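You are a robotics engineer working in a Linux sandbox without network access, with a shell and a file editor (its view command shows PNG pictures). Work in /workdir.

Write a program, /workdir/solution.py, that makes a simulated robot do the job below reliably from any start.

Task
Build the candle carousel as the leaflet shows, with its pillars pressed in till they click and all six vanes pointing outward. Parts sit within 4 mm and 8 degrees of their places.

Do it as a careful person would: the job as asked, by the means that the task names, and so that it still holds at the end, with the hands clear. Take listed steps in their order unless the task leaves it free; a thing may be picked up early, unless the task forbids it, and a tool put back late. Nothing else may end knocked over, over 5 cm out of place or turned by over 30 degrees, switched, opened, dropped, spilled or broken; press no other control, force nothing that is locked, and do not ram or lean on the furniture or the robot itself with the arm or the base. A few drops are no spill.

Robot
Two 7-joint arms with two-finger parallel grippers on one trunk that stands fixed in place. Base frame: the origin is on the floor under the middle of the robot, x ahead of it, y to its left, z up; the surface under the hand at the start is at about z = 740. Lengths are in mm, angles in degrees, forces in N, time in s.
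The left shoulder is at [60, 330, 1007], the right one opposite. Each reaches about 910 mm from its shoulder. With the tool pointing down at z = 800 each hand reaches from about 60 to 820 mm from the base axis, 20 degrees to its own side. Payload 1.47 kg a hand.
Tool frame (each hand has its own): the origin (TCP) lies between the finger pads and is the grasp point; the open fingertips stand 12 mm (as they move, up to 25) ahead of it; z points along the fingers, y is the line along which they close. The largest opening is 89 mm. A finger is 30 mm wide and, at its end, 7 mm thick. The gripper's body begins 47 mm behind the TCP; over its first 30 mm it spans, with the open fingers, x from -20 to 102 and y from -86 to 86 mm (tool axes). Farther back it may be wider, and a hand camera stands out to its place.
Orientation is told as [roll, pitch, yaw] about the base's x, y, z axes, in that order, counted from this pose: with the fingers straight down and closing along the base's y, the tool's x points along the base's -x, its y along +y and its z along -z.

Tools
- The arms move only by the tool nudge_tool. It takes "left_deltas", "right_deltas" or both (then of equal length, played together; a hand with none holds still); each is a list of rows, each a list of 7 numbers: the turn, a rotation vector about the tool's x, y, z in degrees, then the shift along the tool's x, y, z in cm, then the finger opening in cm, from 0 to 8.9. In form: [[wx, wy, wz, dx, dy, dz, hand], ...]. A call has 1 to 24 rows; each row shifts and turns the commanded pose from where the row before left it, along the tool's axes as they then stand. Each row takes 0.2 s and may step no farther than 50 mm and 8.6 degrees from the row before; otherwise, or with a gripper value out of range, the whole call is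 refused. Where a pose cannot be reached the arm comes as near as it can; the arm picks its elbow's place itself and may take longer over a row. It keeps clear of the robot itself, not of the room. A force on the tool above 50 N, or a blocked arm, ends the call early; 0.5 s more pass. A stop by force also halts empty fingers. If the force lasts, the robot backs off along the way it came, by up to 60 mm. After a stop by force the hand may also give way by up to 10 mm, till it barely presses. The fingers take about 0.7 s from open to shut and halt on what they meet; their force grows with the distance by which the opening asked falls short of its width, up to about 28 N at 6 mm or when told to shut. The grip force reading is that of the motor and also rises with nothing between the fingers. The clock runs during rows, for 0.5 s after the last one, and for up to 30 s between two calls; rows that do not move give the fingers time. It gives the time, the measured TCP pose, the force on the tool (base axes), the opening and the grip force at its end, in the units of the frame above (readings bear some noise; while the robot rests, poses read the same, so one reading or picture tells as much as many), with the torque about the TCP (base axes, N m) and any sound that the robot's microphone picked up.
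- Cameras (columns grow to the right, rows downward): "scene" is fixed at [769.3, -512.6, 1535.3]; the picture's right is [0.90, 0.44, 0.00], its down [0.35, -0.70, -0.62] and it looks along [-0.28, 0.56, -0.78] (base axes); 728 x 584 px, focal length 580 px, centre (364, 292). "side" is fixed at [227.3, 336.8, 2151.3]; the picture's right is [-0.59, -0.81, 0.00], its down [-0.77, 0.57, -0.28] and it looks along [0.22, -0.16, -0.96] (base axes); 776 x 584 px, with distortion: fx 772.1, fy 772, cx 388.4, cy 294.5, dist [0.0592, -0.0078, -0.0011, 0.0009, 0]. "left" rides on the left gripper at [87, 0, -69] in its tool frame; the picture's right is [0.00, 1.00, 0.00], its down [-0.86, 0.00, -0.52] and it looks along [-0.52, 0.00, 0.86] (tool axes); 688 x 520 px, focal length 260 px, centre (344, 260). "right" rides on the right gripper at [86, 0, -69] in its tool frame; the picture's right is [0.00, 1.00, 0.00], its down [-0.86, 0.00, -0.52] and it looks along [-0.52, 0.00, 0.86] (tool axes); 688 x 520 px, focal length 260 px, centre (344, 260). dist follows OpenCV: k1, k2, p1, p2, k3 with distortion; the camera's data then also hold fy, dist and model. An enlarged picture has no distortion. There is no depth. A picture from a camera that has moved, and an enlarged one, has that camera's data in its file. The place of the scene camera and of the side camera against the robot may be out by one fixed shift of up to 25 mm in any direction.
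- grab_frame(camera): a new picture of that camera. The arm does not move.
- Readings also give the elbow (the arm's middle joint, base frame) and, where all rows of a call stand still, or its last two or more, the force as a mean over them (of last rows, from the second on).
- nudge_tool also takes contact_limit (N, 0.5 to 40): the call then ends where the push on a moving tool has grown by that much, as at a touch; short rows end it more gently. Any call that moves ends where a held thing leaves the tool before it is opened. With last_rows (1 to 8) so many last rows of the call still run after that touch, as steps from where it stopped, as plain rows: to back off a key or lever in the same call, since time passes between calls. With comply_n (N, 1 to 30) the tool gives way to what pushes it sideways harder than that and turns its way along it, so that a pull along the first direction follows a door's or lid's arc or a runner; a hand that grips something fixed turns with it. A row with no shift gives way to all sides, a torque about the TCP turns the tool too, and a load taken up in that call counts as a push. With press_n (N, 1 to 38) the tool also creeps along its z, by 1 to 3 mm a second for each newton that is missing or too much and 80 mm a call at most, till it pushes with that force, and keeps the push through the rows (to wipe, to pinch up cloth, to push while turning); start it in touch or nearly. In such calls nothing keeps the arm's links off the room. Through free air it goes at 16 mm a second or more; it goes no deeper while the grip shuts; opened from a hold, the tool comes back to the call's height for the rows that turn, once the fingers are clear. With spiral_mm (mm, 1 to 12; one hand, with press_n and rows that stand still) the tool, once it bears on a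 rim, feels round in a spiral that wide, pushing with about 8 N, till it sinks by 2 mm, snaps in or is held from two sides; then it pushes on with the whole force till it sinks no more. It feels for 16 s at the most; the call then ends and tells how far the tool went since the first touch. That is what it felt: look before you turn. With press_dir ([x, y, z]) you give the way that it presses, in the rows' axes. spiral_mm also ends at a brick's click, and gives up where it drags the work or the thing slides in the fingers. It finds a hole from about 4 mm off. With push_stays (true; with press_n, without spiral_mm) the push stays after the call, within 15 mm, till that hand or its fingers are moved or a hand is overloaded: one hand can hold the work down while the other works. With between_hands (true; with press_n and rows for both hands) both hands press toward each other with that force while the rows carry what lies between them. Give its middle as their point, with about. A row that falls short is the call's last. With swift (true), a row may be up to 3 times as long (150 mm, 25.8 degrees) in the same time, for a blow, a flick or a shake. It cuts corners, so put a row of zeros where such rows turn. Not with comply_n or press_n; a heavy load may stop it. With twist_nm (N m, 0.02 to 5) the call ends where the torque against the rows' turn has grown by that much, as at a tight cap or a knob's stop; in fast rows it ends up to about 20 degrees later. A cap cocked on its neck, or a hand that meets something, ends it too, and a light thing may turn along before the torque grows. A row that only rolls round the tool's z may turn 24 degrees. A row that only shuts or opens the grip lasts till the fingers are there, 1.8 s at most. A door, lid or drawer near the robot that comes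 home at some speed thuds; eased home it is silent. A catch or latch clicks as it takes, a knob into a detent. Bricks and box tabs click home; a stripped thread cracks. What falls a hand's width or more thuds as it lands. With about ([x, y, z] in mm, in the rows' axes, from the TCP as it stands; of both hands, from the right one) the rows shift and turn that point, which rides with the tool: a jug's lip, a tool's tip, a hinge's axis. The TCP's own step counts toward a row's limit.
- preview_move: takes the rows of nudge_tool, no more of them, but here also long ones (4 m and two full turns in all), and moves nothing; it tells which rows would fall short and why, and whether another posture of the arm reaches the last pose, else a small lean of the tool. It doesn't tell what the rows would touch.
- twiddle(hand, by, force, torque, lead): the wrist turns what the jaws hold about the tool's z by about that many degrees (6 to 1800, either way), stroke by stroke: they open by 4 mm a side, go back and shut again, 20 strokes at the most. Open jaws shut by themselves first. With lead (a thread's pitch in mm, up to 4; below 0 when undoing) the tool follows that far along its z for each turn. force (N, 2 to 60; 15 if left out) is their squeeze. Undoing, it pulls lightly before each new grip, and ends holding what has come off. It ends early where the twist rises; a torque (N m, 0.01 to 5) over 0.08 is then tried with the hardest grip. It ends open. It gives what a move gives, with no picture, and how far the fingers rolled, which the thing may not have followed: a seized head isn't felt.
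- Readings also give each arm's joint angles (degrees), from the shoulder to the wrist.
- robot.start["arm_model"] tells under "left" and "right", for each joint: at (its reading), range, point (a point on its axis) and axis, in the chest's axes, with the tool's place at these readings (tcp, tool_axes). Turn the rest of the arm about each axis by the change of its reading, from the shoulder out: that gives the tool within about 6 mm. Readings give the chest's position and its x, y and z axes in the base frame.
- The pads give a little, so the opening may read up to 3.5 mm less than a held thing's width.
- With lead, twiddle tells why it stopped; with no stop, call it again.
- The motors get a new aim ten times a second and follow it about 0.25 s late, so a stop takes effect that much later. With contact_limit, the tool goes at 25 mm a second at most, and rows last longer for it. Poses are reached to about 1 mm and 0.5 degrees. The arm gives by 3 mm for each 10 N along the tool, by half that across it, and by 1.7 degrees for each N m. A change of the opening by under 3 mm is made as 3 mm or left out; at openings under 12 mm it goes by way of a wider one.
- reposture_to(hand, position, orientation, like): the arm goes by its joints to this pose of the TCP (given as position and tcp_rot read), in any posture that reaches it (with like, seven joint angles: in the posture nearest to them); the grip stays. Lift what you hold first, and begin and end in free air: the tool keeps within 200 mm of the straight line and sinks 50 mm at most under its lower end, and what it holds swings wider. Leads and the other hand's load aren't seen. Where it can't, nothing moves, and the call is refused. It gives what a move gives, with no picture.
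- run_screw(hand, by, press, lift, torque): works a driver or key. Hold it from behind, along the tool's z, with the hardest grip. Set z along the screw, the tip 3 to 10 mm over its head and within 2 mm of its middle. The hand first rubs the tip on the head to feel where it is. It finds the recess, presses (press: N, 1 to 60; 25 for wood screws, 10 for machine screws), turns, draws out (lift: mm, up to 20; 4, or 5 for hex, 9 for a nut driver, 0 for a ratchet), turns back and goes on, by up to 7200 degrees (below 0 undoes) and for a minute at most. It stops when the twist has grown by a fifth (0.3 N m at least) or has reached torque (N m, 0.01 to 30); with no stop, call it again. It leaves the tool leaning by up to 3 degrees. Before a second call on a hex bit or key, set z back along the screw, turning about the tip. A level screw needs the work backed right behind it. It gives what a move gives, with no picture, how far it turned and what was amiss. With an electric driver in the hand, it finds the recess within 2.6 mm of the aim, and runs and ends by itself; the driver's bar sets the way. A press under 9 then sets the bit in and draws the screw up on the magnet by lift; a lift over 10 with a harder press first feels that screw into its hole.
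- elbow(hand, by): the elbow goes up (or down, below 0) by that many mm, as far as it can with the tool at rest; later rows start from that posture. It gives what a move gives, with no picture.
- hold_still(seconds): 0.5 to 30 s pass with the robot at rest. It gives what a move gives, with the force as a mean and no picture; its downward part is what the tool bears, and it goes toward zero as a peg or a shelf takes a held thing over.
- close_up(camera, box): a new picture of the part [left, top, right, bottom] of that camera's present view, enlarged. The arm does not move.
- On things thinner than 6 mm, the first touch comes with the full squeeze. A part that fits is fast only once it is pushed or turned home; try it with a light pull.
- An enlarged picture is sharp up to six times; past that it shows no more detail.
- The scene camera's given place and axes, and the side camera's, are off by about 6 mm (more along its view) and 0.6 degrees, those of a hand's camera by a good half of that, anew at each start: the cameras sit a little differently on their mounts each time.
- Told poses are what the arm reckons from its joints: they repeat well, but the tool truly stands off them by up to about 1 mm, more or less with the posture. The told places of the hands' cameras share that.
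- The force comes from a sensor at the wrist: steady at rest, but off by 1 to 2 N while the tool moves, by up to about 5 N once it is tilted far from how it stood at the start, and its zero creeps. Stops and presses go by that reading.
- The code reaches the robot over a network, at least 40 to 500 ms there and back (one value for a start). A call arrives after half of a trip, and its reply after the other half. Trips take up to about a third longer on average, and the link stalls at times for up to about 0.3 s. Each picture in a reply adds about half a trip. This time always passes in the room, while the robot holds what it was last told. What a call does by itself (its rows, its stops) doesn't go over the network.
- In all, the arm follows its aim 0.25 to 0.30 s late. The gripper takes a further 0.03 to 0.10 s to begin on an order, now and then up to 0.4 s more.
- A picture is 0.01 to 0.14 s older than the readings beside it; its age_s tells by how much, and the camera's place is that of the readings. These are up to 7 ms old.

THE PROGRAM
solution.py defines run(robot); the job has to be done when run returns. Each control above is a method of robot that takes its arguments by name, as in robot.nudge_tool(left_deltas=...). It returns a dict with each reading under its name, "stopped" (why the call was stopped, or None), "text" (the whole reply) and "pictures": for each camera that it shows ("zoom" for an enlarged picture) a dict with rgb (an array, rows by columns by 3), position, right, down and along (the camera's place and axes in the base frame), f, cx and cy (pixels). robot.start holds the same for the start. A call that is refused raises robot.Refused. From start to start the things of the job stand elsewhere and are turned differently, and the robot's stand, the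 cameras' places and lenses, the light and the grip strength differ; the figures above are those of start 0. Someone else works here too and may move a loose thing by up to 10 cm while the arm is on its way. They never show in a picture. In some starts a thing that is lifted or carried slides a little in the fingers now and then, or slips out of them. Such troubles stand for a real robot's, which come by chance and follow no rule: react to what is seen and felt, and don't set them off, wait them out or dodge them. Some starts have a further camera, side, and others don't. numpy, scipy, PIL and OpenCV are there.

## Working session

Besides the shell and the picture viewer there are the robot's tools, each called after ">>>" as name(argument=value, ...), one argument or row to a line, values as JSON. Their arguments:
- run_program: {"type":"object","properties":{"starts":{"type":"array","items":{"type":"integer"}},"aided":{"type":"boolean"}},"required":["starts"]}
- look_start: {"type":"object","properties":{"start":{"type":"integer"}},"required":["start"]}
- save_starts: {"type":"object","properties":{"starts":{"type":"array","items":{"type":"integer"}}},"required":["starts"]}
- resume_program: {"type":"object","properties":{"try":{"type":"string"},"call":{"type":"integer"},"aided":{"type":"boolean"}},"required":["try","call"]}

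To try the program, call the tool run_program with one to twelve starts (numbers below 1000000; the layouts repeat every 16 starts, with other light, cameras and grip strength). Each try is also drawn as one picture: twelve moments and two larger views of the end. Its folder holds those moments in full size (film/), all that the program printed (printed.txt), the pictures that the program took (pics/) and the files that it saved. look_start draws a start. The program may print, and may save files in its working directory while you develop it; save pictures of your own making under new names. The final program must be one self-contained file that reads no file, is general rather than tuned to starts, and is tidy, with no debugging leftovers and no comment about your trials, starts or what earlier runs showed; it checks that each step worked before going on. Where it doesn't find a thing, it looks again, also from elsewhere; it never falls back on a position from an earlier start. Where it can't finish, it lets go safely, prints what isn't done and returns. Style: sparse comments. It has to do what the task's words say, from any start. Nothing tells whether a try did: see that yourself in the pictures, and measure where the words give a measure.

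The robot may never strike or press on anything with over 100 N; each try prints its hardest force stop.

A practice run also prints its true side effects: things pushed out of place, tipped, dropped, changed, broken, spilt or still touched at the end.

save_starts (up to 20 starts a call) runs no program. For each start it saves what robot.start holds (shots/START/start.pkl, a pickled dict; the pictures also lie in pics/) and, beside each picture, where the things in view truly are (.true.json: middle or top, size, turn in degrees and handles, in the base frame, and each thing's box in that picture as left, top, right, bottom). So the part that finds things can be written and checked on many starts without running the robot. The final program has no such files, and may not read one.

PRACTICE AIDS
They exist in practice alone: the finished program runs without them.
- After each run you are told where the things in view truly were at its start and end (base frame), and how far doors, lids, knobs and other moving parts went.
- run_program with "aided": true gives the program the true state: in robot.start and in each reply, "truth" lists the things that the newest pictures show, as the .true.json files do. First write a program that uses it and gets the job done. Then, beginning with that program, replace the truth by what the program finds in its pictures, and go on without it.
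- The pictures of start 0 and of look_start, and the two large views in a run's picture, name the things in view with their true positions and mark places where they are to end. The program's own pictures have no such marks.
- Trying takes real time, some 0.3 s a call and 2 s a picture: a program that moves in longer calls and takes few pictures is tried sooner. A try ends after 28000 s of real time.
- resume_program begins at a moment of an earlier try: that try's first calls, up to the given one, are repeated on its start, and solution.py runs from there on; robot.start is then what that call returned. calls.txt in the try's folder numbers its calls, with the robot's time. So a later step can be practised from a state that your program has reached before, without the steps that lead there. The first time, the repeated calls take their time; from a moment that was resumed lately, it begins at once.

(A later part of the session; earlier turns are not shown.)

```bash
cd /workdir; cat src/30_kin.py src/40_world.py src/50_arm.py
```

```text
# ---------------------------------------------------------------- the gripper and the arm's kinematics

EYE = np.array([87.0, 0, -69])
WIDE_OPEN = 88.0


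def tip(opening):
    """How far the fingertips stand ahead of the TCP."""
    return np.sqrt(55 ** 2 - ((opening - 18) / 2) ** 2) - 30


def gripper_boxes(opening):
    """Boxes (x, y and z ranges) that cover the half of the gripper with y > 0; the first is the finger's pad."""
    h, t = opening / 2, tip(opening)
    return np.array([
        [-15.4, 15.4, h, h + 7.2, t - 40, t], [-12, 12, h + 1, h + 10, t - 40, t - 3],
        [-8.5, 8.5, h + 1, h + 13.5, t - 40, t - 6.5], [-14, 14, min(h + 2, 30), h + 19, -50, t - 36],
        [-7.5, 7.5, h + 10, h + 33, -50, t - 45], [-7.5, 7.5, h + 10, 55 + 0.75 * h, -70 - 0.4 * h, t - 54],
        [-25, 25, 0, 52, -62, -47], [-30, 30, 0, 52, -95, -62], [-38, 38, 0, 52, -190, -95],
        [-60, -30, 0, 20, -122, -79], [73, 111, 0, 15, -100, -62], [35, 85, 0, 6, -126, -85],
    ]).reshape(-1, 3, 2)


def box_distance(boxes, points):
    """From points in the tool's frame to the nearest of the mirrored boxes; below 0 inside."""
    x, y, z = (np.float32(c) for c in (points[..., 0], np.abs(points[..., 1]), points[..., 2]))
    best = np.full(x.shape, 1e4, np.float32)
    for (x0, x1), (y0, y1), (z0, z1) in np.float32(boxes):
        dx, dz = np.maximum(x0 - x, x - x1), np.maximum(z0 - z, z - z1)
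        dy = np.maximum(y0 - y, y - y1) if y0 else y - y1
        deep = np.maximum(np.maximum(dx, dy), dz)
        away = np.sqrt(np.maximum(dx, 0) ** 2 + np.maximum(dy, 0) ** 2 + np.maximum(dz, 0) ** 2)
        best = np.minimum(best, np.where(deep < 0, deep, away))
    return best


def gripper_points(opening, dense=False):
    """The corners of the boxes, or points all over them."""
    counts = [(9, 3, 11)] + [(5, 3, 9)] * 2 + [(4, 4, 4)] * 9 if dense else [(2, 2, 2)] * 12
    points = np.concatenate([grid(*(np.linspace(*span, k) for span, k in zip(box, n))) for box, n in zip(gripper_boxes(opening), counts)])
    return np.concatenate([points, points * (1, -1, 1)])


def two_turns(w1, w2, a, b, branch):
    """Angles such that turn(w1) @ turn(w2) @ a = b."""
    c, n = w1 @ w2, np.cross(w1, w2)
    p, q = (c * (a @ w2) - b @ w1) / (c * c - 1), (c * (b @ w1) - a @ w2) / (c * c - 1)
    rest = (np.sum(a * a, -1) - p ** 2 - q ** 2 - 2 * p * q * c) / (n @ n)
    middle = p[..., None] * w1 + q[..., None] * w2 + branch * np.sqrt(np.maximum(rest, 0))[..., None] * n
    return angle_about(w1, middle, b), angle_about(w2, a, middle), rest >= 0


class Kinematics:
    """Closed-form postures of one arm, one for each angle of its last joint."""
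    LAST = np.arange(-168.0, 169.0, 8.0)

    def __init__(self, model, chest, chest_axes):
        axes = np.array(chest_axes, float).T
        self.at = np.array(model["at"], float)
        self.low, self.high = np.array(model["range"], float).T
        self.points, self.axes = np.array(model["point"]) @ axes.T + chest, unit(np.array(model["axis"]) @ axes.T)
        self.tool = pose(spin(rotvec(axes @ np.array(model["tool_axes"]).T)), axes @ model["tcp"] + chest)
        self.shoulder = self.points[0]
        self.branch = min((1, -1), key=lambda b: norm(self.solve(self.tool, self.at[6], b)[0] - self.at[3:]))

    def solve(self, tool, last, branch):
        """Joints 4 to 7, the elbow, the wrist and the reach to spare."""
        s, e, w = self.points[[0, 3, 5]]
        moved = tool @ inv(self.tool)
        hand = moved[..., :3, :3] @ turn(self.axes[6], self.at[6] - last)
        wrist = apply(moved, self.points[6]) + hand @ (w - self.points[6])
        upper, fore, span = norm(s - e), norm(w - e), norm(wrist - s, axis=-1)
        now = angle_about(self.axes[3], s - e, w - e)
        t4 = np.sign(now) * np.degrees(np.arccos(((upper ** 2 + fore ** 2 - span ** 2) / (2 * upper * fore)).clip(-1, 1))) - now
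        r4 = turn(self.axes[3], t4)
        t5, t6, found = two_turns(self.axes[4], self.axes[5], ((s - wrist)[..., None, :] @ hand)[..., 0, :], (s - e) @ r4 + e - w, branch)
        r3 = hand @ np.swapaxes(r4 @ turn(self.axes[4], t5) @ turn(self.axes[5], t6), -1, -2)
        middle = (self.low + self.high)[3:] / 2
        q = wrapped(np.stack([t4, t5, t6, last - self.at[6] + 0 * t4], -1) + self.at[3:] - middle) + middle
        return q, r3 @ (e - s) + s, wrist, np.where(found, upper + fore - span, -100)

    def swivel(self, elbow, wrist):
        return np.abs(angle_about(unit(wrist - self.shoulder), Z, elbow - self.shoulder))

    def best(self, tools, least=6.0):
        """The easiest posture for each pose: its strain (inf if there is none), joints 4 to 7, elbow and wrist."""
        q, elbow, wrist, spare = self.solve(tools[:, None], self.LAST, self.branch)
        swivel, room = self.swivel(elbow, wrist), np.minimum(q - self.low[3:], self.high[3:] - q).min(-1)
        strain = (swivel / 20) ** 2 + (np.maximum(0, 50 - spare) / 22) ** 2 + (np.maximum(0, 35 - room) / 15) ** 2
        strain = np.where((spare > least) & (room > 10) & (swivel < 35), strain + np.clip((30 - q[..., 2]) / 25, 0, 2), np.inf)
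        return [a[np.arange(len(tools)), strain.argmin(-1)] for a in (strain, q, elbow, wrist)]

    def natural(self, tool):
        _, q, _, wrist = self.best(tool[None])
        return np.r_[-heading(wrist[0] - self.shoulder), 0, 0, q[0]]

    def forward(self, q):
        """The tool's pose, and a point and the direction of each joint's axis."""
        t, points, axes = np.eye(4) + np.zeros(q.shape[:-1] + (1, 1)), [], []
        for i, (point, axis) in enumerate(zip(self.points, self.axes)):
            points.append(apply(t, point))
            axes.append(t[..., :3, :3] @ axis)
            r = turn(axis, q[..., i] - self.at[i])
            t = t @ pose(r, point - r @ point)
        return t @ self.tool, np.stack(points, -2), np.stack(axes, -2)

    def track(self, ways, joints):
        """The joints along ways of equal length, moved as little as can be, and how far the tool strays."""
        q, passed, stray = np.tile(joints, (len(ways), 1)), [], np.zeros(len(ways))
        for goal in np.swapaxes(ways, 0, 1):
            for _ in range(2):
                tool, points, axes = self.forward(q)
                rates = np.concatenate([np.cross(axes, tool[:, None, :3, 3] - points) / 300, axes], -1)
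                error = np.c_[(goal - tool)[:, :3, 3] / 300, np.cross(tool[:, :3, :3], goal[:, :3, :3], axis=1).sum(-1) / 2]
                ease = np.radians(0.25 * (np.maximum(0, 30 - q + self.low) - np.maximum(0, 30 + q - self.high)))
                wanted = error - np.einsum("njk,nj->nk", rates, ease)
                step = rates @ np.linalg.solve(np.swapaxes(rates, 1, 2) @ rates + 1e-4 * np.eye(6), wanted[..., None])
                q = np.clip(q + np.degrees(step[..., 0] + ease).clip(-40, 40), self.low, self.high)
            passed.append(q)
            stray = np.maximum(stray, 300 * norm(error, axis=1))
        return np.stack(passed, 1), stray


# ---------------------------------------------------------------- what stands where

def paint(image, points, value):
    cv2.fillConvexPoly(image, cv2.convexHull(np.rint(points).clip(-20000, 20000).astype(np.int32)), value)


class Thing:
    def __init__(self, shape, at):
        self.shape, self.pose = shape, at
        self.parent, self.seat, self.hand, self.quality, self.clicked = None, None, None, 0.0, False

    @property
    def middle(self):
        return apply(self.pose, self.shape.middle)


def hulls(things):
    return [apply(thing.pose, piece.vertices) for thing in things for piece in thing.shape.pieces]


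class World:
    """The table, the wall along its left edge and the things that have been found."""
    FAR = 25.0

    def __init__(self):
        self.things, self.table = [], TABLE_Z
        self.low, self.high = np.array([200.0, -750.0]), np.array([1200.0, 600.0])

    def all(self, *shapes):
        return [t for t in self.things if t.shape in shapes]

    def standing(self, *without):
        return [t for t in self.things if not t.hand and t not in without]

    def family(self, root):
        """A thing and all that is seated on it."""
        return [root] + [member for child in self.things if child.parent is root for member in self.family(child)]

    def arrange(self, root):
        for thing in self.family(root)[1:]:
            thing.pose = thing.parent.pose @ thing.seat

    def relief(self):
        """A function that gives the height of the table, board, base or plate under points."""
        corner, heights = np.array([0, -1000]), np.full((2000, 1400), self.table, np.float32)
        for slab in self.all(BOARD, BASE) + [plate for plate in self.all(PLATE) if not plate.hand]:
            points = apply(slab.pose, slab.shape.pieces[0].vertices)
            paint(heights, points[:, :2] - corner, float(points[:, 2].max()))
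        return lambda points: heights[tuple(np.moveaxis(np.rint(points[..., :2] - corner).clip(0, (1399, 1999)).astype(int), -1, 0)[::-1])]

    def from_wall(self, points):
        return self.high[1] + 10 - points[..., 1]

    def distance(self, points, things, far=FAR):
        flat = points.reshape(-1, 3)
        best = np.minimum(np.minimum(flat[:, 2] - self.table, self.from_wall(flat)), far)
        for thing in things:
            near = np.flatnonzero(np.sum((flat - thing.middle) ** 2, 1) < (thing.shape.radius + far) ** 2)
            if len(near):
                best[near] = thing.shape.distance(apply(inv(thing.pose), flat[near]), best[near])
        return best.reshape(points.shape[:-1])

    def gaps(self, tools, opening, things, far=FAR):
        """The least gap between the gripper and anything else, for each tool pose."""
        boxes, back = gripper_boxes(opening), inv(tools)
        gap = self.distance(apply(tools, gripper_points(opening)), things, far).min(1)
        for thing in things:
            shape, local = thing.shape, back @ thing.pose
            near = np.flatnonzero(box_distance(boxes, apply(local, shape.middle)) - shape.radius < gap)
            if len(near):
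                rough = box_distance(boxes, apply(local[near], shape.sparse))
                gap[near] = np.minimum(gap[near], rough.min(1))
                i, j = np.nonzero((rough < np.minimum(gap[near], 8)[:, None] + 8)[:, shape.cell])
                points = np.einsum("nij,nj->ni", local[near[i], :3, :3], shape.cloud[j]) + local[near[i], :3, 3]
                np.minimum.at(gap, near[i], box_distance(boxes, points))
        return gap


# ---------------------------------------------------------------- moving an arm

class Arm:
    def __init__(self, robot, side, world):
        self.robot, self.side, self.world = robot, side, world
        self.kin = Kinematics(robot.start["arm_model"][side], robot.start["chest position"], robot.start["chest axes"])
        self.lens, self.tint = np.eye(4), None
        self.other, self.held, self.grasp, self.hold, self.clicks = None, None, None, None, 0
        self.read(robot.start)
        self.opening = min(self.width, WIDE_OPEN)
        self.troubles, self.rng = [], np.random.default_rng(0)

    @property
    def home(self):
        left = [min(self.world.low[0] + 300, 620), self.world.high[1] - 170, 1110, 0, -12, 100]
        return tool_pose(left if self.side == "left" else [360, -600, 1110, 0, -8, -100])

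    def read(self, reply):
        self.tool = pose(Rotation.from_euler("xyz", reply[self.side + "_tcp_rot"], degrees=True).as_matrix() @ DOWN,
                         reply[self.side + "_position"])
        self.width, self.joints = reply[self.side + "_grip_width"], np.array(reply[self.side + "_joint angles"])
        self.force = np.array(reply[self.side + "_force"])
        self.clicks += any(word in str(reply.get("heard")) for word in ("snap", "click"))
        if self.held:
            self.held.pose = self.tool @ self.hold
        return reply

    def rows(self, way):
        steps = inv(way[:-1]) @ way[1:]
        return np.c_[rotvec(steps[:, :3, :3]), steps[:, :3, 3] / 10, np.full(len(steps), self.opening / 10)].tolist()

    def nudge(self, rows, **options):
        for i in range(0, len(rows), 24):
            reply = self.read(self.robot.nudge_tool(**{self.side + "_deltas": rows[i:i + 24]}, **options))
            self.check_grip(reply)
            if reply["stopped"] or any("out of reach" in key for key in reply):
                break
        return reply

    def check_grip(self, reply):
        if self.held and self.opening == 0 and ("left the tool" in (reply["stopped"] or "") or self.width < 0.4 * self.grasp.width):
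            lost, self.held.hand, self.held = self.held, None, None
            raise Missing(lost, "the %s slipped out of the fingers" % lost.shape.name)

    def settle(self):
        self.check_grip(self.read(self.robot.hold_still(seconds=0.5)))

    def fingers(self, opening):
        self.opening = float(np.clip(opening, 0, WIDE_OPEN))
        return self.nudge(self.rows(np.array([self.tool] * 2)))

    def glide(self, *goals, step=30.0, **options):
        """Straight lines from where the tool is, with a step for each; the reply says whether a touch ended them."""
        points = np.array([coordinates(tool) for tool in (self.tool, *goals)])
        points[:, 5] = np.unwrap(points[:, 5], period=360)
        return self.nudge(self.rows(through(points, step)), **options)

    def balls(self, tools):
        """The centres of a row of balls from the fingers to the shoulder."""
        _, _, elbow, wrist = self.kin.best(tools)
        return np.stack([backed(tools, d)[:, :3, 3] for d in (5, 110, 215, 275)] + [wrist + (elbow - wrist) * s for s in (0, 0.3, 0.6, 1)]
                        + [elbow + (self.kin.shoulder - elbow) * s for s in (0.33, 0.67, 1)], 1)

    def link_gaps(self, tools, things, other, hands_meet=False):
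        """The least gap of wrist and forearm from the things, and of the arm from the other, whose tool is at `other`."""
        mine, theirs = self.balls(tools), self.other.balls(other[None])[0]
        radii = np.array([-200 if hands_meet else 40] + [75] * 10)
        gap = (self.world.distance(mine[:, 2:7], things, 130) - (48, 52, 65, 65, 65)).min(1)
        return np.minimum(gap, (norm(mine[:, :, None] - theirs, axis=-1) - radii - radii[:, None]).min((1, 2)))

    def margins(self, way, opening=None):
        world, things = self.world, [t for t in self.world.things if t is not self.held]
        gap = np.minimum(world.gaps(way, opening or self.opening or self.width, things), self.link_gaps(way, things, self.other.tool))
        if self.held:
            gap = np.minimum(gap, world.distance(apply(way @ self.hold, self.held.shape.sparse), things).min(1))
        return gap

    def way_out(self, tool):
        """The best straight shift from a tight place to one with room all round."""
        if self.margins(tool[None])[0] > 18:
            return np.zeros(3)
        slanted = unit(polar(np.repeat((0.25, 0.6, 1.5), 8), np.arange(24) * 45.0, 1))
        shifts = np.r_[[Z, -tool[:3, 2]], slanted][:, None] * np.array([4, 9, 15, 22, 30, 39, 49, 60, 72, 85, 100, 116, 134])[:, None]
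        tools = shifted(tool, shifts.reshape(-1, 3))
        gaps = np.where(np.isfinite(self.kin.best(tools)[0]), self.margins(tools), -20).reshape(shifts.shape[:2])
        cost = np.cumsum(0.3 + 20 * np.exp(-gaps / 2), 1) + np.maximum(21 - gaps, 0) * 1.5 + 1 - unit(shifts)[..., 2]
        return shifts.reshape(-1, 3)[cost.argmin()]

    def plain_vias(self, a, b):
        for lift, s, t, upright_turn in grid((-1, 0, 30, 65, 105, 150, 200), (0, 0.3), (0, 0.3), (0, 1)):
            via = np.array([a + (b - a) * s, b + (a - b) * t])
            if lift >= 0:
                via[:, 2] = max(a[2], b[2]) + lift
            if upright_turn:
                via[:, 3:] = (*a[3:5] * 0.3, a[5]), (*b[3:5] * 0.3, b[5])
            if lift >= 0 or s == t == 0:
                yield via, 0.5 * lift - s - t + upright_turn * (2 + norm(a[3:5]) + norm(b[3:5]))

    def random_vias(self, a, b):
        """Ways round things, with the tool leaning away from the shoulder to reach farther."""
        for _ in range(250):
            via = a + (b - a) * (self.rng.random((2, 1)) * 0.5 + [[0], [0.5]])
            detour = self.rng.normal(size=(2, 6)) * (70, 70, 35, 8, 8, 25) * self.rng.random() + self.rng.uniform(0, 170) * np.eye(6)[2]
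            detour[:, 3:5] += np.cross(unit(via[:, :3] - self.kin.shoulder), Z)[:, :2] * self.rng.uniform(0, 25)
            yield via + detour, 0.2 * np.abs(detour).sum()

    def ways(self, goal, vias):
        """The ways that the arm can follow, as lists of coordinates, the short, low and easy ones first."""
        start, options, costs = coordinates(self.tool), [], []
        a, into = start + np.r_[self.way_out(self.tool), 0, 0, 0], np.r_[self.way_out(goal), 0, 0, 0]
        for extra in (0, 360, -360):
            b = coordinates(goal) + into
            b[5] = a[5] + wrapped(b[5] - a[5]) + extra
            for via, cost in vias(a, b) if abs(b[5] - a[5]) < 380 else ():
                options.append([start, a, *via, b, b - into])
                costs.append(abs(b[5] - a[5]) + cost)
        n = 30 + int(apart(self.tool, goal)[0] / 25)
        q, stray = self.kin.track(np.array([resampled(through(points, 14), n) for points in options]), self.joints)
        points = self.kin.forward(q[:, -1])[1]
        room, bend = np.minimum(q - self.kin.low, self.kin.high - q).min(-1), q[..., 3]
        stretch = np.minimum(np.minimum(bend[:, 0], bend[:, -1]), 58) - bend.min(1)
        costs += 4 * np.maximum(0, self.kin.swivel(points[:, 3], points[:, 5]) - 25) + 6 * np.maximum(0, 20 - room[:, -1])
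        costs += 3 * np.maximum(0, np.abs(q[:, -1, 4]) - 80) + 12 * np.maximum(stretch, 0)
        return [options[i] for i in np.argsort(costs) if stray[i] < 20 and room[i].min() > min(3, room[i, 0] - 1)]

    def free(self, points, margin):
        """Whether the way keeps the margin, which it may give up near its two ends."""
        way = through(points, 15.0)
        if self.margins(way[1::4] if len(way) > 8 else way).min() < min(margin, self.margins(way[[0, -1]]).min()) - 1.5:
            return False
        gap = self.margins(way)
        gone = np.r_[0, np.cumsum(np.add(*apart(way[:-1], way[1:])))]
        return np.all(gap >= np.minimum(margin, np.minimum(gap[0] + 0.1 * gone, gap[-1] + 0.1 * (gone[-1] - gone)) - 1.5))

    def route(self, goal):
        fast = 36.0 if self.held else 46.0
        for vias in (self.plain_vias, self.random_vias):
            options, refused = self.ways(goal, vias)[:160], []
            for margin in (20, 10):
                for i, points in enumerate(options):
                    if len(refused) < 4 and i not in refused and self.free(points[1:-1], margin):
                        way = through(points, (12, fast, fast, fast, 10))
                        if not any("fall short" in key for key in self.robot.preview_move(**{self.side + "_deltas": self.rows(thinned(way, 25))})):
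                            return way
                        refused.append(i)
        return None

    def raise_elbow(self):
        points = self.kin.forward(self.joints)[1]
        strain, _, elbow, _ = self.kin.best(self.tool[None])
        if np.isfinite(strain[0]) and self.kin.swivel(points[3], points[5]) > 14 and elbow[0, 2] > points[3, 2] + 3:
            self.check_grip(self.read(self.robot.elbow(hand=self.side, by=float(elbow[0, 2] - points[3, 2] + 3))))

    def follow(self, way):
        """Plays the way, with a pause to raise the elbow wherever it would swing out to the wall."""
        rows = self.rows(way)
        while rows:
            elbows = self.kin.forward(self.kin.track(way[None, -len(rows):], self.joints)[0][0])[1][:, 3]
            close = self.world.from_wall(elbows) < 140
            n = max(2, close.argmax()) if close.any() else 24
            reply, rows = self.nudge(rows[:n]), rows[n:]
            if reply["stopped"]:
                raise Setback("the %s hand was stopped: %s" % (self.side, reply["stopped"]))
            if any("out of reach" in key for key in reply):
                return
            if close.any():
                self.raise_elbow()

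    def unwind(self, yaw):
        """Goes by the joints to the natural posture, high over this hand's side of the table."""
        place, here = np.array([max(self.world.low[0] + 70, 430), 170 * np.sign(self.home[1, 3]), 1060]), coordinates(self.tool)
        for lean, extra in grid((0, 1), (0, 60, -60)):
            way = self.route(tool_pose(np.r_[place, here[3:5] * lean, here[5] + extra]))
            if way is not None:
                self.follow(way)
                break
        for extra in (0, 45, -45, 90, -90, 180) if self.tool[2, 3] > 1000 else ():
            goal = tool_pose(np.r_[place, 0, 0, yaw + extra])
            if self.kin.best(goal[None])[0][0] < 1.5:
                try:
                    return self.check_grip(self.read(self.robot.reposture_to(
                        hand=self.side, position=place.tolist(), like=self.kin.natural(goal).tolist(),
                        orientation=Rotation.from_matrix(goal[:3, :3] @ DOWN).as_euler("xyz", degrees=True).tolist())))
                except self.robot.Refused:
                    continue

    def travel(self, goal):
        unwound = False
        for _ in range(4):
            self.raise_elbow()
            twisted = abs(self.joints[4]) > 110 and self.joints[5] < 0 and not self.held and not unwound
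            way = None if twisted else self.route(goal)
            if way is not None:
                self.follow(way)
                if max(apart(self.tool, goal)) < 4:
                    return
                debug("short", self.side, self.joints.round(), coordinates(self.tool).round(), coordinates(goal).round())
            elif not unwound:
                debug("unwind", self.side, self.joints.round(), coordinates(self.tool).round(), coordinates(goal).round())
                self.unwind(coordinates(goal)[5])
                unwound = True
            else:
                break
        self.troubles.append(goal)
        raise Setback("no free way for the %s hand" % self.side)

    def park(self):
        if max(apart(self.tool, self.home)) > 12:
            self.travel(self.home)
```

```bash
cd /workdir; cat src/60_picture.py src/70_fit.py
```

```text
# ---------------------------------------------------------------- pictures

class Picture:
    def __init__(self, shot, arm):
        self.arm, self.tool = arm, arm.tool
        self.rgb, self.f, self.centre = np.asarray(shot["rgb"]), shot["f"], np.array([shot["cx"], shot["cy"]]) - 0.5
        self.told = pose(spin(rotvec(np.array([shot["right"], shot["down"], shot["along"]]).T)), shot["position"])
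        self.size = np.array(self.rgb.shape[1::-1])
        self.gripper = [Piece(apply(hand.tool, grid(*box) * (1, side, 1))) for hand in (arm, arm.other) if apart(hand.tool, arm.tool)[0] < 250
                        for box in gripper_boxes(hand.width + 0.5)[:9] for side in (1, -1)]

    @property
    def fingers(self):
        return self.cover(piece.vertices for piece in self.gripper)

    @property
    def camera(self):
        return self.told @ self.arm.lens

    def project(self, points, camera=None):
        camera = self.camera if camera is None else camera
        local = (points - camera[:3, 3]) @ camera[:3, :3]
        return local[..., :2] * (self.f / np.maximum(local[..., 2:], 1.0)) + self.centre

    def ground(self, height):
        """For each pixel, where its ray meets the level plane."""
        rays = np.insert((grid(*map(np.arange, self.size)) - self.centre) / self.f, 2, 1, axis=1) @ self.camera[:3, :3].T
        points = self.camera[:2, 3] + rays[:, :2] * (height - self.camera[2, 3]) / np.minimum(rays[:, 2:], -1e-6)
        return np.swapaxes(points.reshape(*self.size, 2), 0, 1)

    @lru_cache(20)
    def blurred(self, level):
        return cv2.GaussianBlur(self.rgb.astype(np.float32), (0, 0), 0.8 * 2 ** level)

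    def tones(self, level=0):
        """The logarithms of red over green, of blue over green and of green."""
        r, g, b = np.moveaxis(np.log(self.blurred(level) + 4), 2, 0)
        return np.stack([r - g, b - g, g], 2)

    @lru_cache(10)
    def colour_maps(self):
        """How much each pixel looks like each of the colours, judged against the table's."""
        r, b, light = np.moveaxis(self.tones() - np.float32(self.arm.tint), 2, 0)
        hue, lit = np.degrees(np.arctan2(-b, r)), ramp(light, -1.3, -1.0)
        rgb = self.blurred(0)
        glaring = ramp(rgb[..., 0], 248, 253) * ramp(rgb[..., 1] - rgb[..., 2], 15, 30)
        wood = np.maximum(ramp(r, 0.07, 0.13) * ramp(r, 0.6, 0.5) * ramp(hue, 6, 12) * lit, glaring)
        red = ramp(r, 0.42, 0.6) * ramp(hue, 14, 8)
        green = ramp(-r - b, 0.08, 0.17) * ramp(r, 0, -0.05)
        brown = ramp(r, 0.22, 0.28) * ramp(r, 0.58, 0.48) * ramp(hue, 20, 14) * ramp(light, 0.02, -0.13)
        white = ramp(r + 0.05 * glaring, 0.06, 0.11) * ramp(r, 0.5, 0.36) * ramp(hue, 20, 12) * lit
        paper = ramp(r + b, 0.05, 0.1) * (1 - wood) * ramp(light, -0.15, 0.05)
        table = ramp(np.hypot(r, b), 0.085, 0.05) * lit * (1 - glaring)
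        return np.float16([red, green, brown, wood, wood, white, paper, table, np.ones_like(r)])

    def likeness(self, colours, uv):
        uv = np.rint(uv).clip(0, self.size - 1).astype(int)
        return np.float32(self.colour_maps()[colours, uv[..., 1], uv[..., 0]])

    def cover(self, bodies):
        """The pixels that convex bodies, given by their corners, would cover."""
        mask = np.zeros(self.rgb.shape[:2], np.uint8)
        for points in bodies:
            ahead = (points - self.camera[:3, 3]) @ self.camera[:3, 2] > 5
            if ahead.sum() > 2:
                paint(mask, self.project(points[ahead]), 1)
        return mask

    def sees(self, points, things):
        """Which points lie in the picture with neither the gripper nor one of the things before them."""
        eye, uv = self.camera[:3, 3], self.project(points)
        seen = np.all((uv > 3) & (uv < self.size - 4), 1) & ((points - eye) @ self.camera[:3, 2] > 20)
        points = points + 0.4 * unit(eye - points)
        for piece in self.gripper:
            seen[seen] = ~piece.hides(eye, points[seen])
        for thing in things:
            near = seen & (norm(np.cross(unit(points - eye), thing.middle - eye), axis=1) < thing.shape.radius)
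            if near.any():
                back = inv(thing.pose)
                local_eye, local = apply(back, eye), apply(back, points[near])
                seen[near] = ~np.any([piece.hides(local_eye, local) for piece in thing.shape.pieces], 0)
        return seen


def ramp(value, zero, one):
    return np.clip((value - zero) / (one - zero), 0, 1)


def sample(image, uv):
    return cv2.remap(image, np.float32(uv[..., 0]), np.float32(uv[..., 1]), cv2.INTER_LINEAR, borderMode=cv2.BORDER_REPLICATE)


def table_tones(picture):
    """The tones of the table: the greenest large patch in front of the robot."""
    points = grid(np.arange(430, 850, 6), np.arange(-450, 450, 6), [TABLE_Z])
    tones = sample(picture.tones(1), picture.project(points[picture.sees(points, [])])[None])[0]
    tones = tones[tones[:, 2] > np.median(tones[:, 2]) - 0.6]
    found = np.median(tones[tones[:, 0] <= np.percentile(tones[:, 0], 25)], 0)
    for _ in range(3):
        found = np.median(tones[norm(tones[:, :2] - found[:2], axis=1) < 0.045], 0)
    return found


class Camera:
    """Takes pictures with one hand's camera and finds places to look from."""
    AIM = np.array([-0.34, 0, 0.94])
    ATTITUDES = tool_pose([[0, 0, 0, *polar(lean, a)[:2], yaw] for lean in (0, 15, 30, 45)
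                           for a in range(0, 360, 45 if lean else 360) for yaw in range(0, 360, 20)])[:, :3, :3]

    def __init__(self, arm):
        self.arm, self.wide = arm, None

    def whole(self):
        self.arm.settle()
        self.wide = Picture(self.arm.robot.grab_frame(camera=self.arm.side)["pictures"][self.arm.side], self.arm)
        self.mount = inv(self.arm.tool) @ self.wide.told
        if self.arm.tint is None:
            self.arm.tint = table_tones(self.wide)
        return self.wide

    def snap(self, points, border=10.0):
        """An enlarged picture that takes in the points and a border round them."""
        arm, size = self.arm, self.wide.size
        arm.settle()
        around = (np.reshape(points, (-1, 1, 3)) + border * np.r_[np.eye(3), -np.eye(3)]).reshape(-1, 3)
        seen = self.wide.project(around, arm.tool @ self.mount @ arm.lens).clip(0, size)
        half = size / 2 * np.clip((np.ptp(seen, axis=0) / size).max(), 1 / 6, 1)
        centre = np.clip((seen.min(0) + seen.max(0)) / 2, half, size - half)
        box = np.r_[centre - half, centre + half].round().astype(int).tolist()
        return Picture(arm.robot.close_up(camera=arm.side, box=box)["pictures"]["zoom"], arm)

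    def go_to_view(self, point, distance, before=(), varied=False, slants=(0, 28)):
        """Moves to where the point is in view, from another side than in the pictures before."""
        arm, r = self.arm, self.ATTITUDES
        sight = r @ self.AIM
        tools, slant = pose(r, point - distance * sight - r @ self.mount[:3, 3]), between(sight, -Z)
        cost = arm.kin.best(tools)[0] + ((slant - slant.clip(*slants)) / 10) ** 2 + apart(tools, arm.tool)[1] / 60
        for picture in before:
            cost += 8 * np.exp(-(between(sight, point - picture.told[:3, 3]) / 24) ** 2)
            if varied:
                cost += 6 * np.exp(-(apart(tools, picture.tool)[1] / 65) ** 2) + 5 * np.exp(-(between(r[:, :, 2], picture.tool[:3, 2]) / 28) ** 2)
        shares = np.linspace(0.1, 0.85, 16)
        line = point - sight[:, None] * (distance * (1 - shares))[:, None]
        gap = np.minimum(arm.world.distance(line, arm.world.standing()), box_distance(gripper_boxes(arm.other.width), apply(inv(arm.other.tool), line)))
        cost += 6 * ramp((gap / shares).min(1), 20, 0)
        order = np.argsort(cost)[:min(120, np.isfinite(cost).sum())]
        opening = 0.0 if arm.held else WIDE_OPEN
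        for tool in tools[order][arm.margins(tools[order], opening) > 20][:3] if len(order) else ():
            try:
                arm.travel(tool)
            except Missing:
                raise
            except Setback:
                continue
            if arm.opening != opening:
                arm.fingers(opening)
            return
        raise Setback("no place to look from")


# ---------------------------------------------------------------- fitting shapes to the edges in pictures

def outline(thing, picture, others, most=260):
    """The visible edge points of a thing: their rows in its shape, and which of them lie on its silhouette."""
    shape = thing.shape
    view = unit(apply(inv(thing.pose), picture.camera[:3, 3]) - shape.edges[:, 0])
    one, two = np.sum(shape.edges[:, 2] * view, 1), np.sum(shape.edges[:, 3] * view, 1)
    rim = one * two < 0
    rows = np.flatnonzero((rim | shape.crease & (np.minimum(one, two) > 0.12)) & (np.abs(np.sum(shape.edges[:, 1] * view, 1)) < 0.95))
    rows = np.r_[thinned(rows[~shape.mouth[rows]], most), rows[shape.mouth[rows]]]
    rows = rows[picture.sees(apply(thing.pose, shape.edges[rows, 0] + np.outer(shape.mouth[rows], Z)), [thing] + others)]
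    return rows, rim[rows]


class Matches:
    """For each outline point, the likeliest edge across it within about `reach` mm."""
    STEPS = np.arange(-12, 13)

    def __init__(self, thing, picture, rows, rim, reach):
        edges, r, eye = thing.shape.edges[rows], thing.pose[:3, :3], picture.camera[:3, 3]
        self.picture, self.rim, self.mouth, self.local = picture, rim, thing.shape.mouth[rows], edges[:, 0]
        self.points, tangent = apply(thing.pose, edges[:, 0]), edges[:, 1] @ r.T
        self.normals = unit(np.cross(tangent, self.points - eye))
        outward = np.where(self.mouth[:, None], np.cross(edges[:, 1], Z), edges[:, 2] + edges[:, 3]) @ r.T
        self.normals *= np.sign(np.sum(self.normals * outward, 1) + 1e-9)[:, None]
        uv = picture.project(self.points)
        along = unit(picture.project(self.points + 0.1 * tangent) - uv)
        self.across = along[:, ::-1] * (1, -1)
        scale = np.sum((picture.project(self.points + 0.1 * self.normals) - uv) * self.across, 1) * 10
        self.across *= np.sign(scale)[:, None]
        self.pixel = 1 / np.abs(scale)
        width = np.maximum(reach / self.pixel, 1.3)
        step = np.maximum(width / 5, 0.6)
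        line = uv[:, None] + self.across[:, None] * (self.STEPS * step[:, None])[..., None]
        level = int(np.clip(np.log2(np.median(step)) + 0.5, 0, 3))
        values = np.mean([sample(picture.blurred(level), line + along[:, None] * s * 2 ** level) for s in (-1.2, 0, 1.2)], 0)
        slope = norm(values[:, 2:] - values[:, :-2], axis=2) / (values[:, 1:-1].mean(2) + 25) / (2 * step[:, None]) * 2 ** level
        middle = slope[:, 1:-1]
        worth = np.where((middle >= slope[:, :-2]) & (middle > slope[:, 2:]), middle ** 2 / (middle ** 2 + 0.045 ** 2), 0)
        inward = line[:, 2:-2] - self.across[:, None] * 2.5 * 1.5 ** level
        worth *= np.where(rim[:, None], 0.25 + 0.75 * picture.likeness(thing.shape.edge_colours[rows][:, None], inward), 0.6)
        grey = values.max(2)
        worth *= np.where(self.mouth[:, None], 1.7 * np.clip(2.5 - 2.5 * grey[:, :-4] / (grey[:, 4:] + 1), 0, 1), 1)
        i, k = np.arange(len(rows)), (worth * np.exp(-0.5 * (self.STEPS[2:-2] * (step / width)[:, None]) ** 2)).argmax(1)
        low, top, high = slope[i, k], slope[i, k + 1], slope[i, k + 2]
        shift = (self.STEPS[k + 2] + np.clip(0.5 * (low - high) / np.minimum(low - 2 * top + high, -1e-9), -1, 1)) * step
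        self.uv, self.error, self.worth = uv + self.across * shift[:, None], shift * self.pixel, worth[i, k]
        self.weight = self.worth / (1 + (shift / (0.6 * width)) ** 2) ** 2 * np.where(self.mouth, 2, 1)


def fit(things, pictures, world, shift, tilt, reach=2.0, frame=None, guess=0):
    """Moves the things as one to suit the pictures and returns the share of their outline that was found.

    `shift` and `tilt` are the expected errors along and about the axes of `frame`; `guess` is the start, in units of these.
    """
    frame = pose(p=things[0].middle) if frame is None else frame
    spread = np.r_[np.broadcast_to(shift, 3), np.radians(np.broadcast_to(tilt, 3))]
    starts, x = [inv(frame) @ thing.pose for thing in things], guess * spread

    def move():
        for thing, start in zip(things, starts):
            thing.pose = frame @ pose(spin(np.degrees(x[3:])), x[:3]) @ start

    move()
    for i in range(int(np.log(reach / 0.35) / 0.33) + 4):
        near = max(reach * 0.72 ** i, 0.35)
        if i % 2 == 0:
            seen = [(t, p, *outline(t, p, [o for o in world.things if o is not t])) for t in things for p in pictures]
        found = [Matches(*entry, near) for entry in seen if len(entry[2]) > 5]
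        # The seventh unknown lets all outlines seem a little too wide or too narrow.
        normal, pull = np.diag(np.r_[spread, 0.25] ** -2), np.r_[-x / spread ** 2, 0]
        for m in found:
            rates = np.c_[m.normals @ frame[:3, :3], np.cross(m.points - apply(frame, x[:3]), m.normals) @ frame[:3, :3], m.rim]
            weight = m.weight * 30 / max(len(rates), 80) / (0.15 ** 2 + (0.5 * m.pixel) ** 2 + (0.15 * near) ** 2)
            normal += (rates.T * weight) @ rates
            pull += (rates.T * weight) @ m.error
        x += np.linalg.solve(normal, pull)[:6]
        move()
    hits = [(np.minimum(m.worth / 0.5, 1) * np.exp(-0.5 * (m.error / np.hypot(0.45, 0.9 * m.pixel)) ** 2))[m.rim | m.mouth] for m in found]
    return sum(h.sum() for h in hits) / max(sum(map(len, hits)), 25)


def refit(things, pictures, world, shift, tilt, frame=None, good=0.7, tries=8):
    """Like fit, but while the outline is not found well it starts anew, allowing for errors three times as wide."""
    frame = pose(p=things[0].middle) if frame is None else frame
    starts, rng = [thing.pose for thing in things], np.random.default_rng(2)
    best = fit(things, pictures, world, shift, tilt, 2.0, frame), [thing.pose for thing in things]
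    wide = np.r_[np.broadcast_to(shift, 3), np.broadcast_to(tilt, 3)] * 3
    for i in range(tries):
        if best[0] < good:
            for thing, start in zip(things, starts):
                thing.pose = start
            quality = fit(things, pictures, world, wide[:3], wide[3:], 4.0, frame, rng.normal(size=6) * 0.8 * (i > 0)) - 0.1
            if quality > best[0]:
                best = quality, [thing.pose for thing in things]
    for thing, at in zip(things, best[1]):
        thing.pose = at
    return best[0]


def register(picture, anchors, world):
    """Corrects the place from which a picture was taken by things whose poses are known."""
    poses = [thing.pose for thing in anchors]
    if fit(anchors, [picture], world, 0.8, 0.3, 3.0, picture.camera) > 0.4:
        picture.told = poses[0] @ inv(anchors[0].pose) @ picture.told
    for thing, at in zip(anchors, poses):
        thing.pose = at


def align_holes(thing, pictures, world, shift=0.0):
    """Turns a thing about its own axis, and shifts it in its plane, till its holes lie on black spots."""
    shape, steps = thing.shape, np.arange(-shift, shift + 0.1, 1.5)
    holes = np.array([at for at in shape.holes if all(norm((at - t.seat[:3, 3])[:2]) > 2 for t in world.things if t.parent is thing)])
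    if not len(holes):
        return
    half = 180 / shape.order if len(holes) == len(shape.holes) else 180
    moves = grid(steps, steps, [0], np.arange(-half, half, 1.0))
    poses, dark = thing.pose @ upright(moves[:, :3], moves[:, 3]), 0
    for picture in pictures:
        grey, blur = np.log(picture.blurred(0).max(2) + 4), 1.2 * picture.f / norm(thing.middle - picture.camera[:3, 3])
        before = hulls(t for t in world.things if t.middle[2] > thing.middle[2] + 10 and t.parent is not thing)
        face = np.median(sample(grey, picture.project(apply(poses[::7], holes))))
        spots = ramp(face - grey, 0.35, 0.9) * (1 - (picture.cover(before) | picture.fingers))
        dark = dark + sample(cv2.GaussianBlur(np.float32(spots), (0, 0), blur), picture.project(apply(poses, holes)).reshape(len(steps) ** 2, -1, 2)).reshape(len(poses), -1).sum(1)
    if dark.max() > 0.4:
        thing.pose = poses[np.argmax(dark * (1 - 0.2 * np.abs(moves[:, 3]) / 180))]


def align_rotor(rotor, pictures, world):
    """Turns a rotor till its holes and its load cover just those parts of its face that lack its colour."""
    disc, family, angles = rotor.shape.pieces[0], world.family(rotor), np.arange(-180, 180, 2.0)
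    marks = [apply(rotor.pose, at + polar(4.3, np.arange(0, 360, 45.0))) for at in rotor.shape.holes] + hulls(family[1:])
    before = [t for t in world.things if t not in family and t.middle[2] > apply(rotor.pose, disc.high)[2] and t.shape is not TURNTABLE]
    turns, scores = rotor.pose @ upright(np.zeros(3), angles) @ inv(rotor.pose), np.zeros(len(angles))
    for picture in pictures:
        face = picture.cover([apply(rotor.pose, disc.vertices[disc.vertices[:, 2] > 6])]) > picture.cover(hulls(before) + hulls([rotor])[1:]) | picture.fingers
        signs = 1 - 2 * np.float32(picture.colour_maps()[disc.colour][face])
        scores += [signs @ picture.cover([apply(t, points) for points in marks])[face] for t in turns]
    rotor.pose = turns[np.argmax(scores - 0.25 * np.ptp(scores) * np.minimum(np.abs(angles) / 60, 1))] @ rotor.pose


def calibrate(base, pictures):
    """Finds how the hand cameras truly sit, and with them the base's place, from views of the base."""
    arms = list({picture.arm: None for picture in pictures})
    for reach in (3.0, 1.0):
        found = []
        for picture in pictures:
            copy, others = Thing(BASE, base.pose), World()
            align_holes(copy, [picture], others, 18 * (reach > 1))
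            if fit([copy], [picture], others, (reach, reach, 6), (0.7, 0.7, 2), reach) > 0.45:
                if found:
                    copy.pose = copy.pose @ upright(np.zeros(3), -90 * np.round(angle_about(Z, first, copy.pose[:3, 0]) / 90))
                else:
                    first = copy.pose[:3, 0]
                found.append(Matches(copy, picture, *outline(copy, picture, []), 0.4))

        def lens(x, arm):
            own = x[4 + 6 * arms.index(arm):][:6]
            return pose(spin(own[3:]), own[:3])

        def errors(x):
            rows = [(x[2:3] - TABLE_Z - BASE_TOP) / 2, x[4:] / np.tile([4, 4, 4, 0.4, 0.4, 0.4], len(arms))]
            for m in found:
                uv = m.picture.project(apply(upright(x[:3], x[3]), m.local), m.picture.told @ lens(x, m.picture.arm))
                rows.append(np.sum((uv - m.uv) * m.across, 1) * m.pixel * np.sqrt(m.weight) * (np.abs(m.local[:, 2] + 1) < 1.5) * 2)
            return np.concatenate(rows)

        if any(sum(m.picture.arm is arm for m in found) < 3 for arm in arms):
            raise Setback("too few good views of the base")
        x = least_squares(errors, np.r_[base.pose[:3, 3], heading(first), np.zeros(6 * len(arms))], loss="soft_l1").x
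        base.pose = upright(x[:3], x[3])
        for arm in arms:
            arm.lens = lens(x, arm)
```

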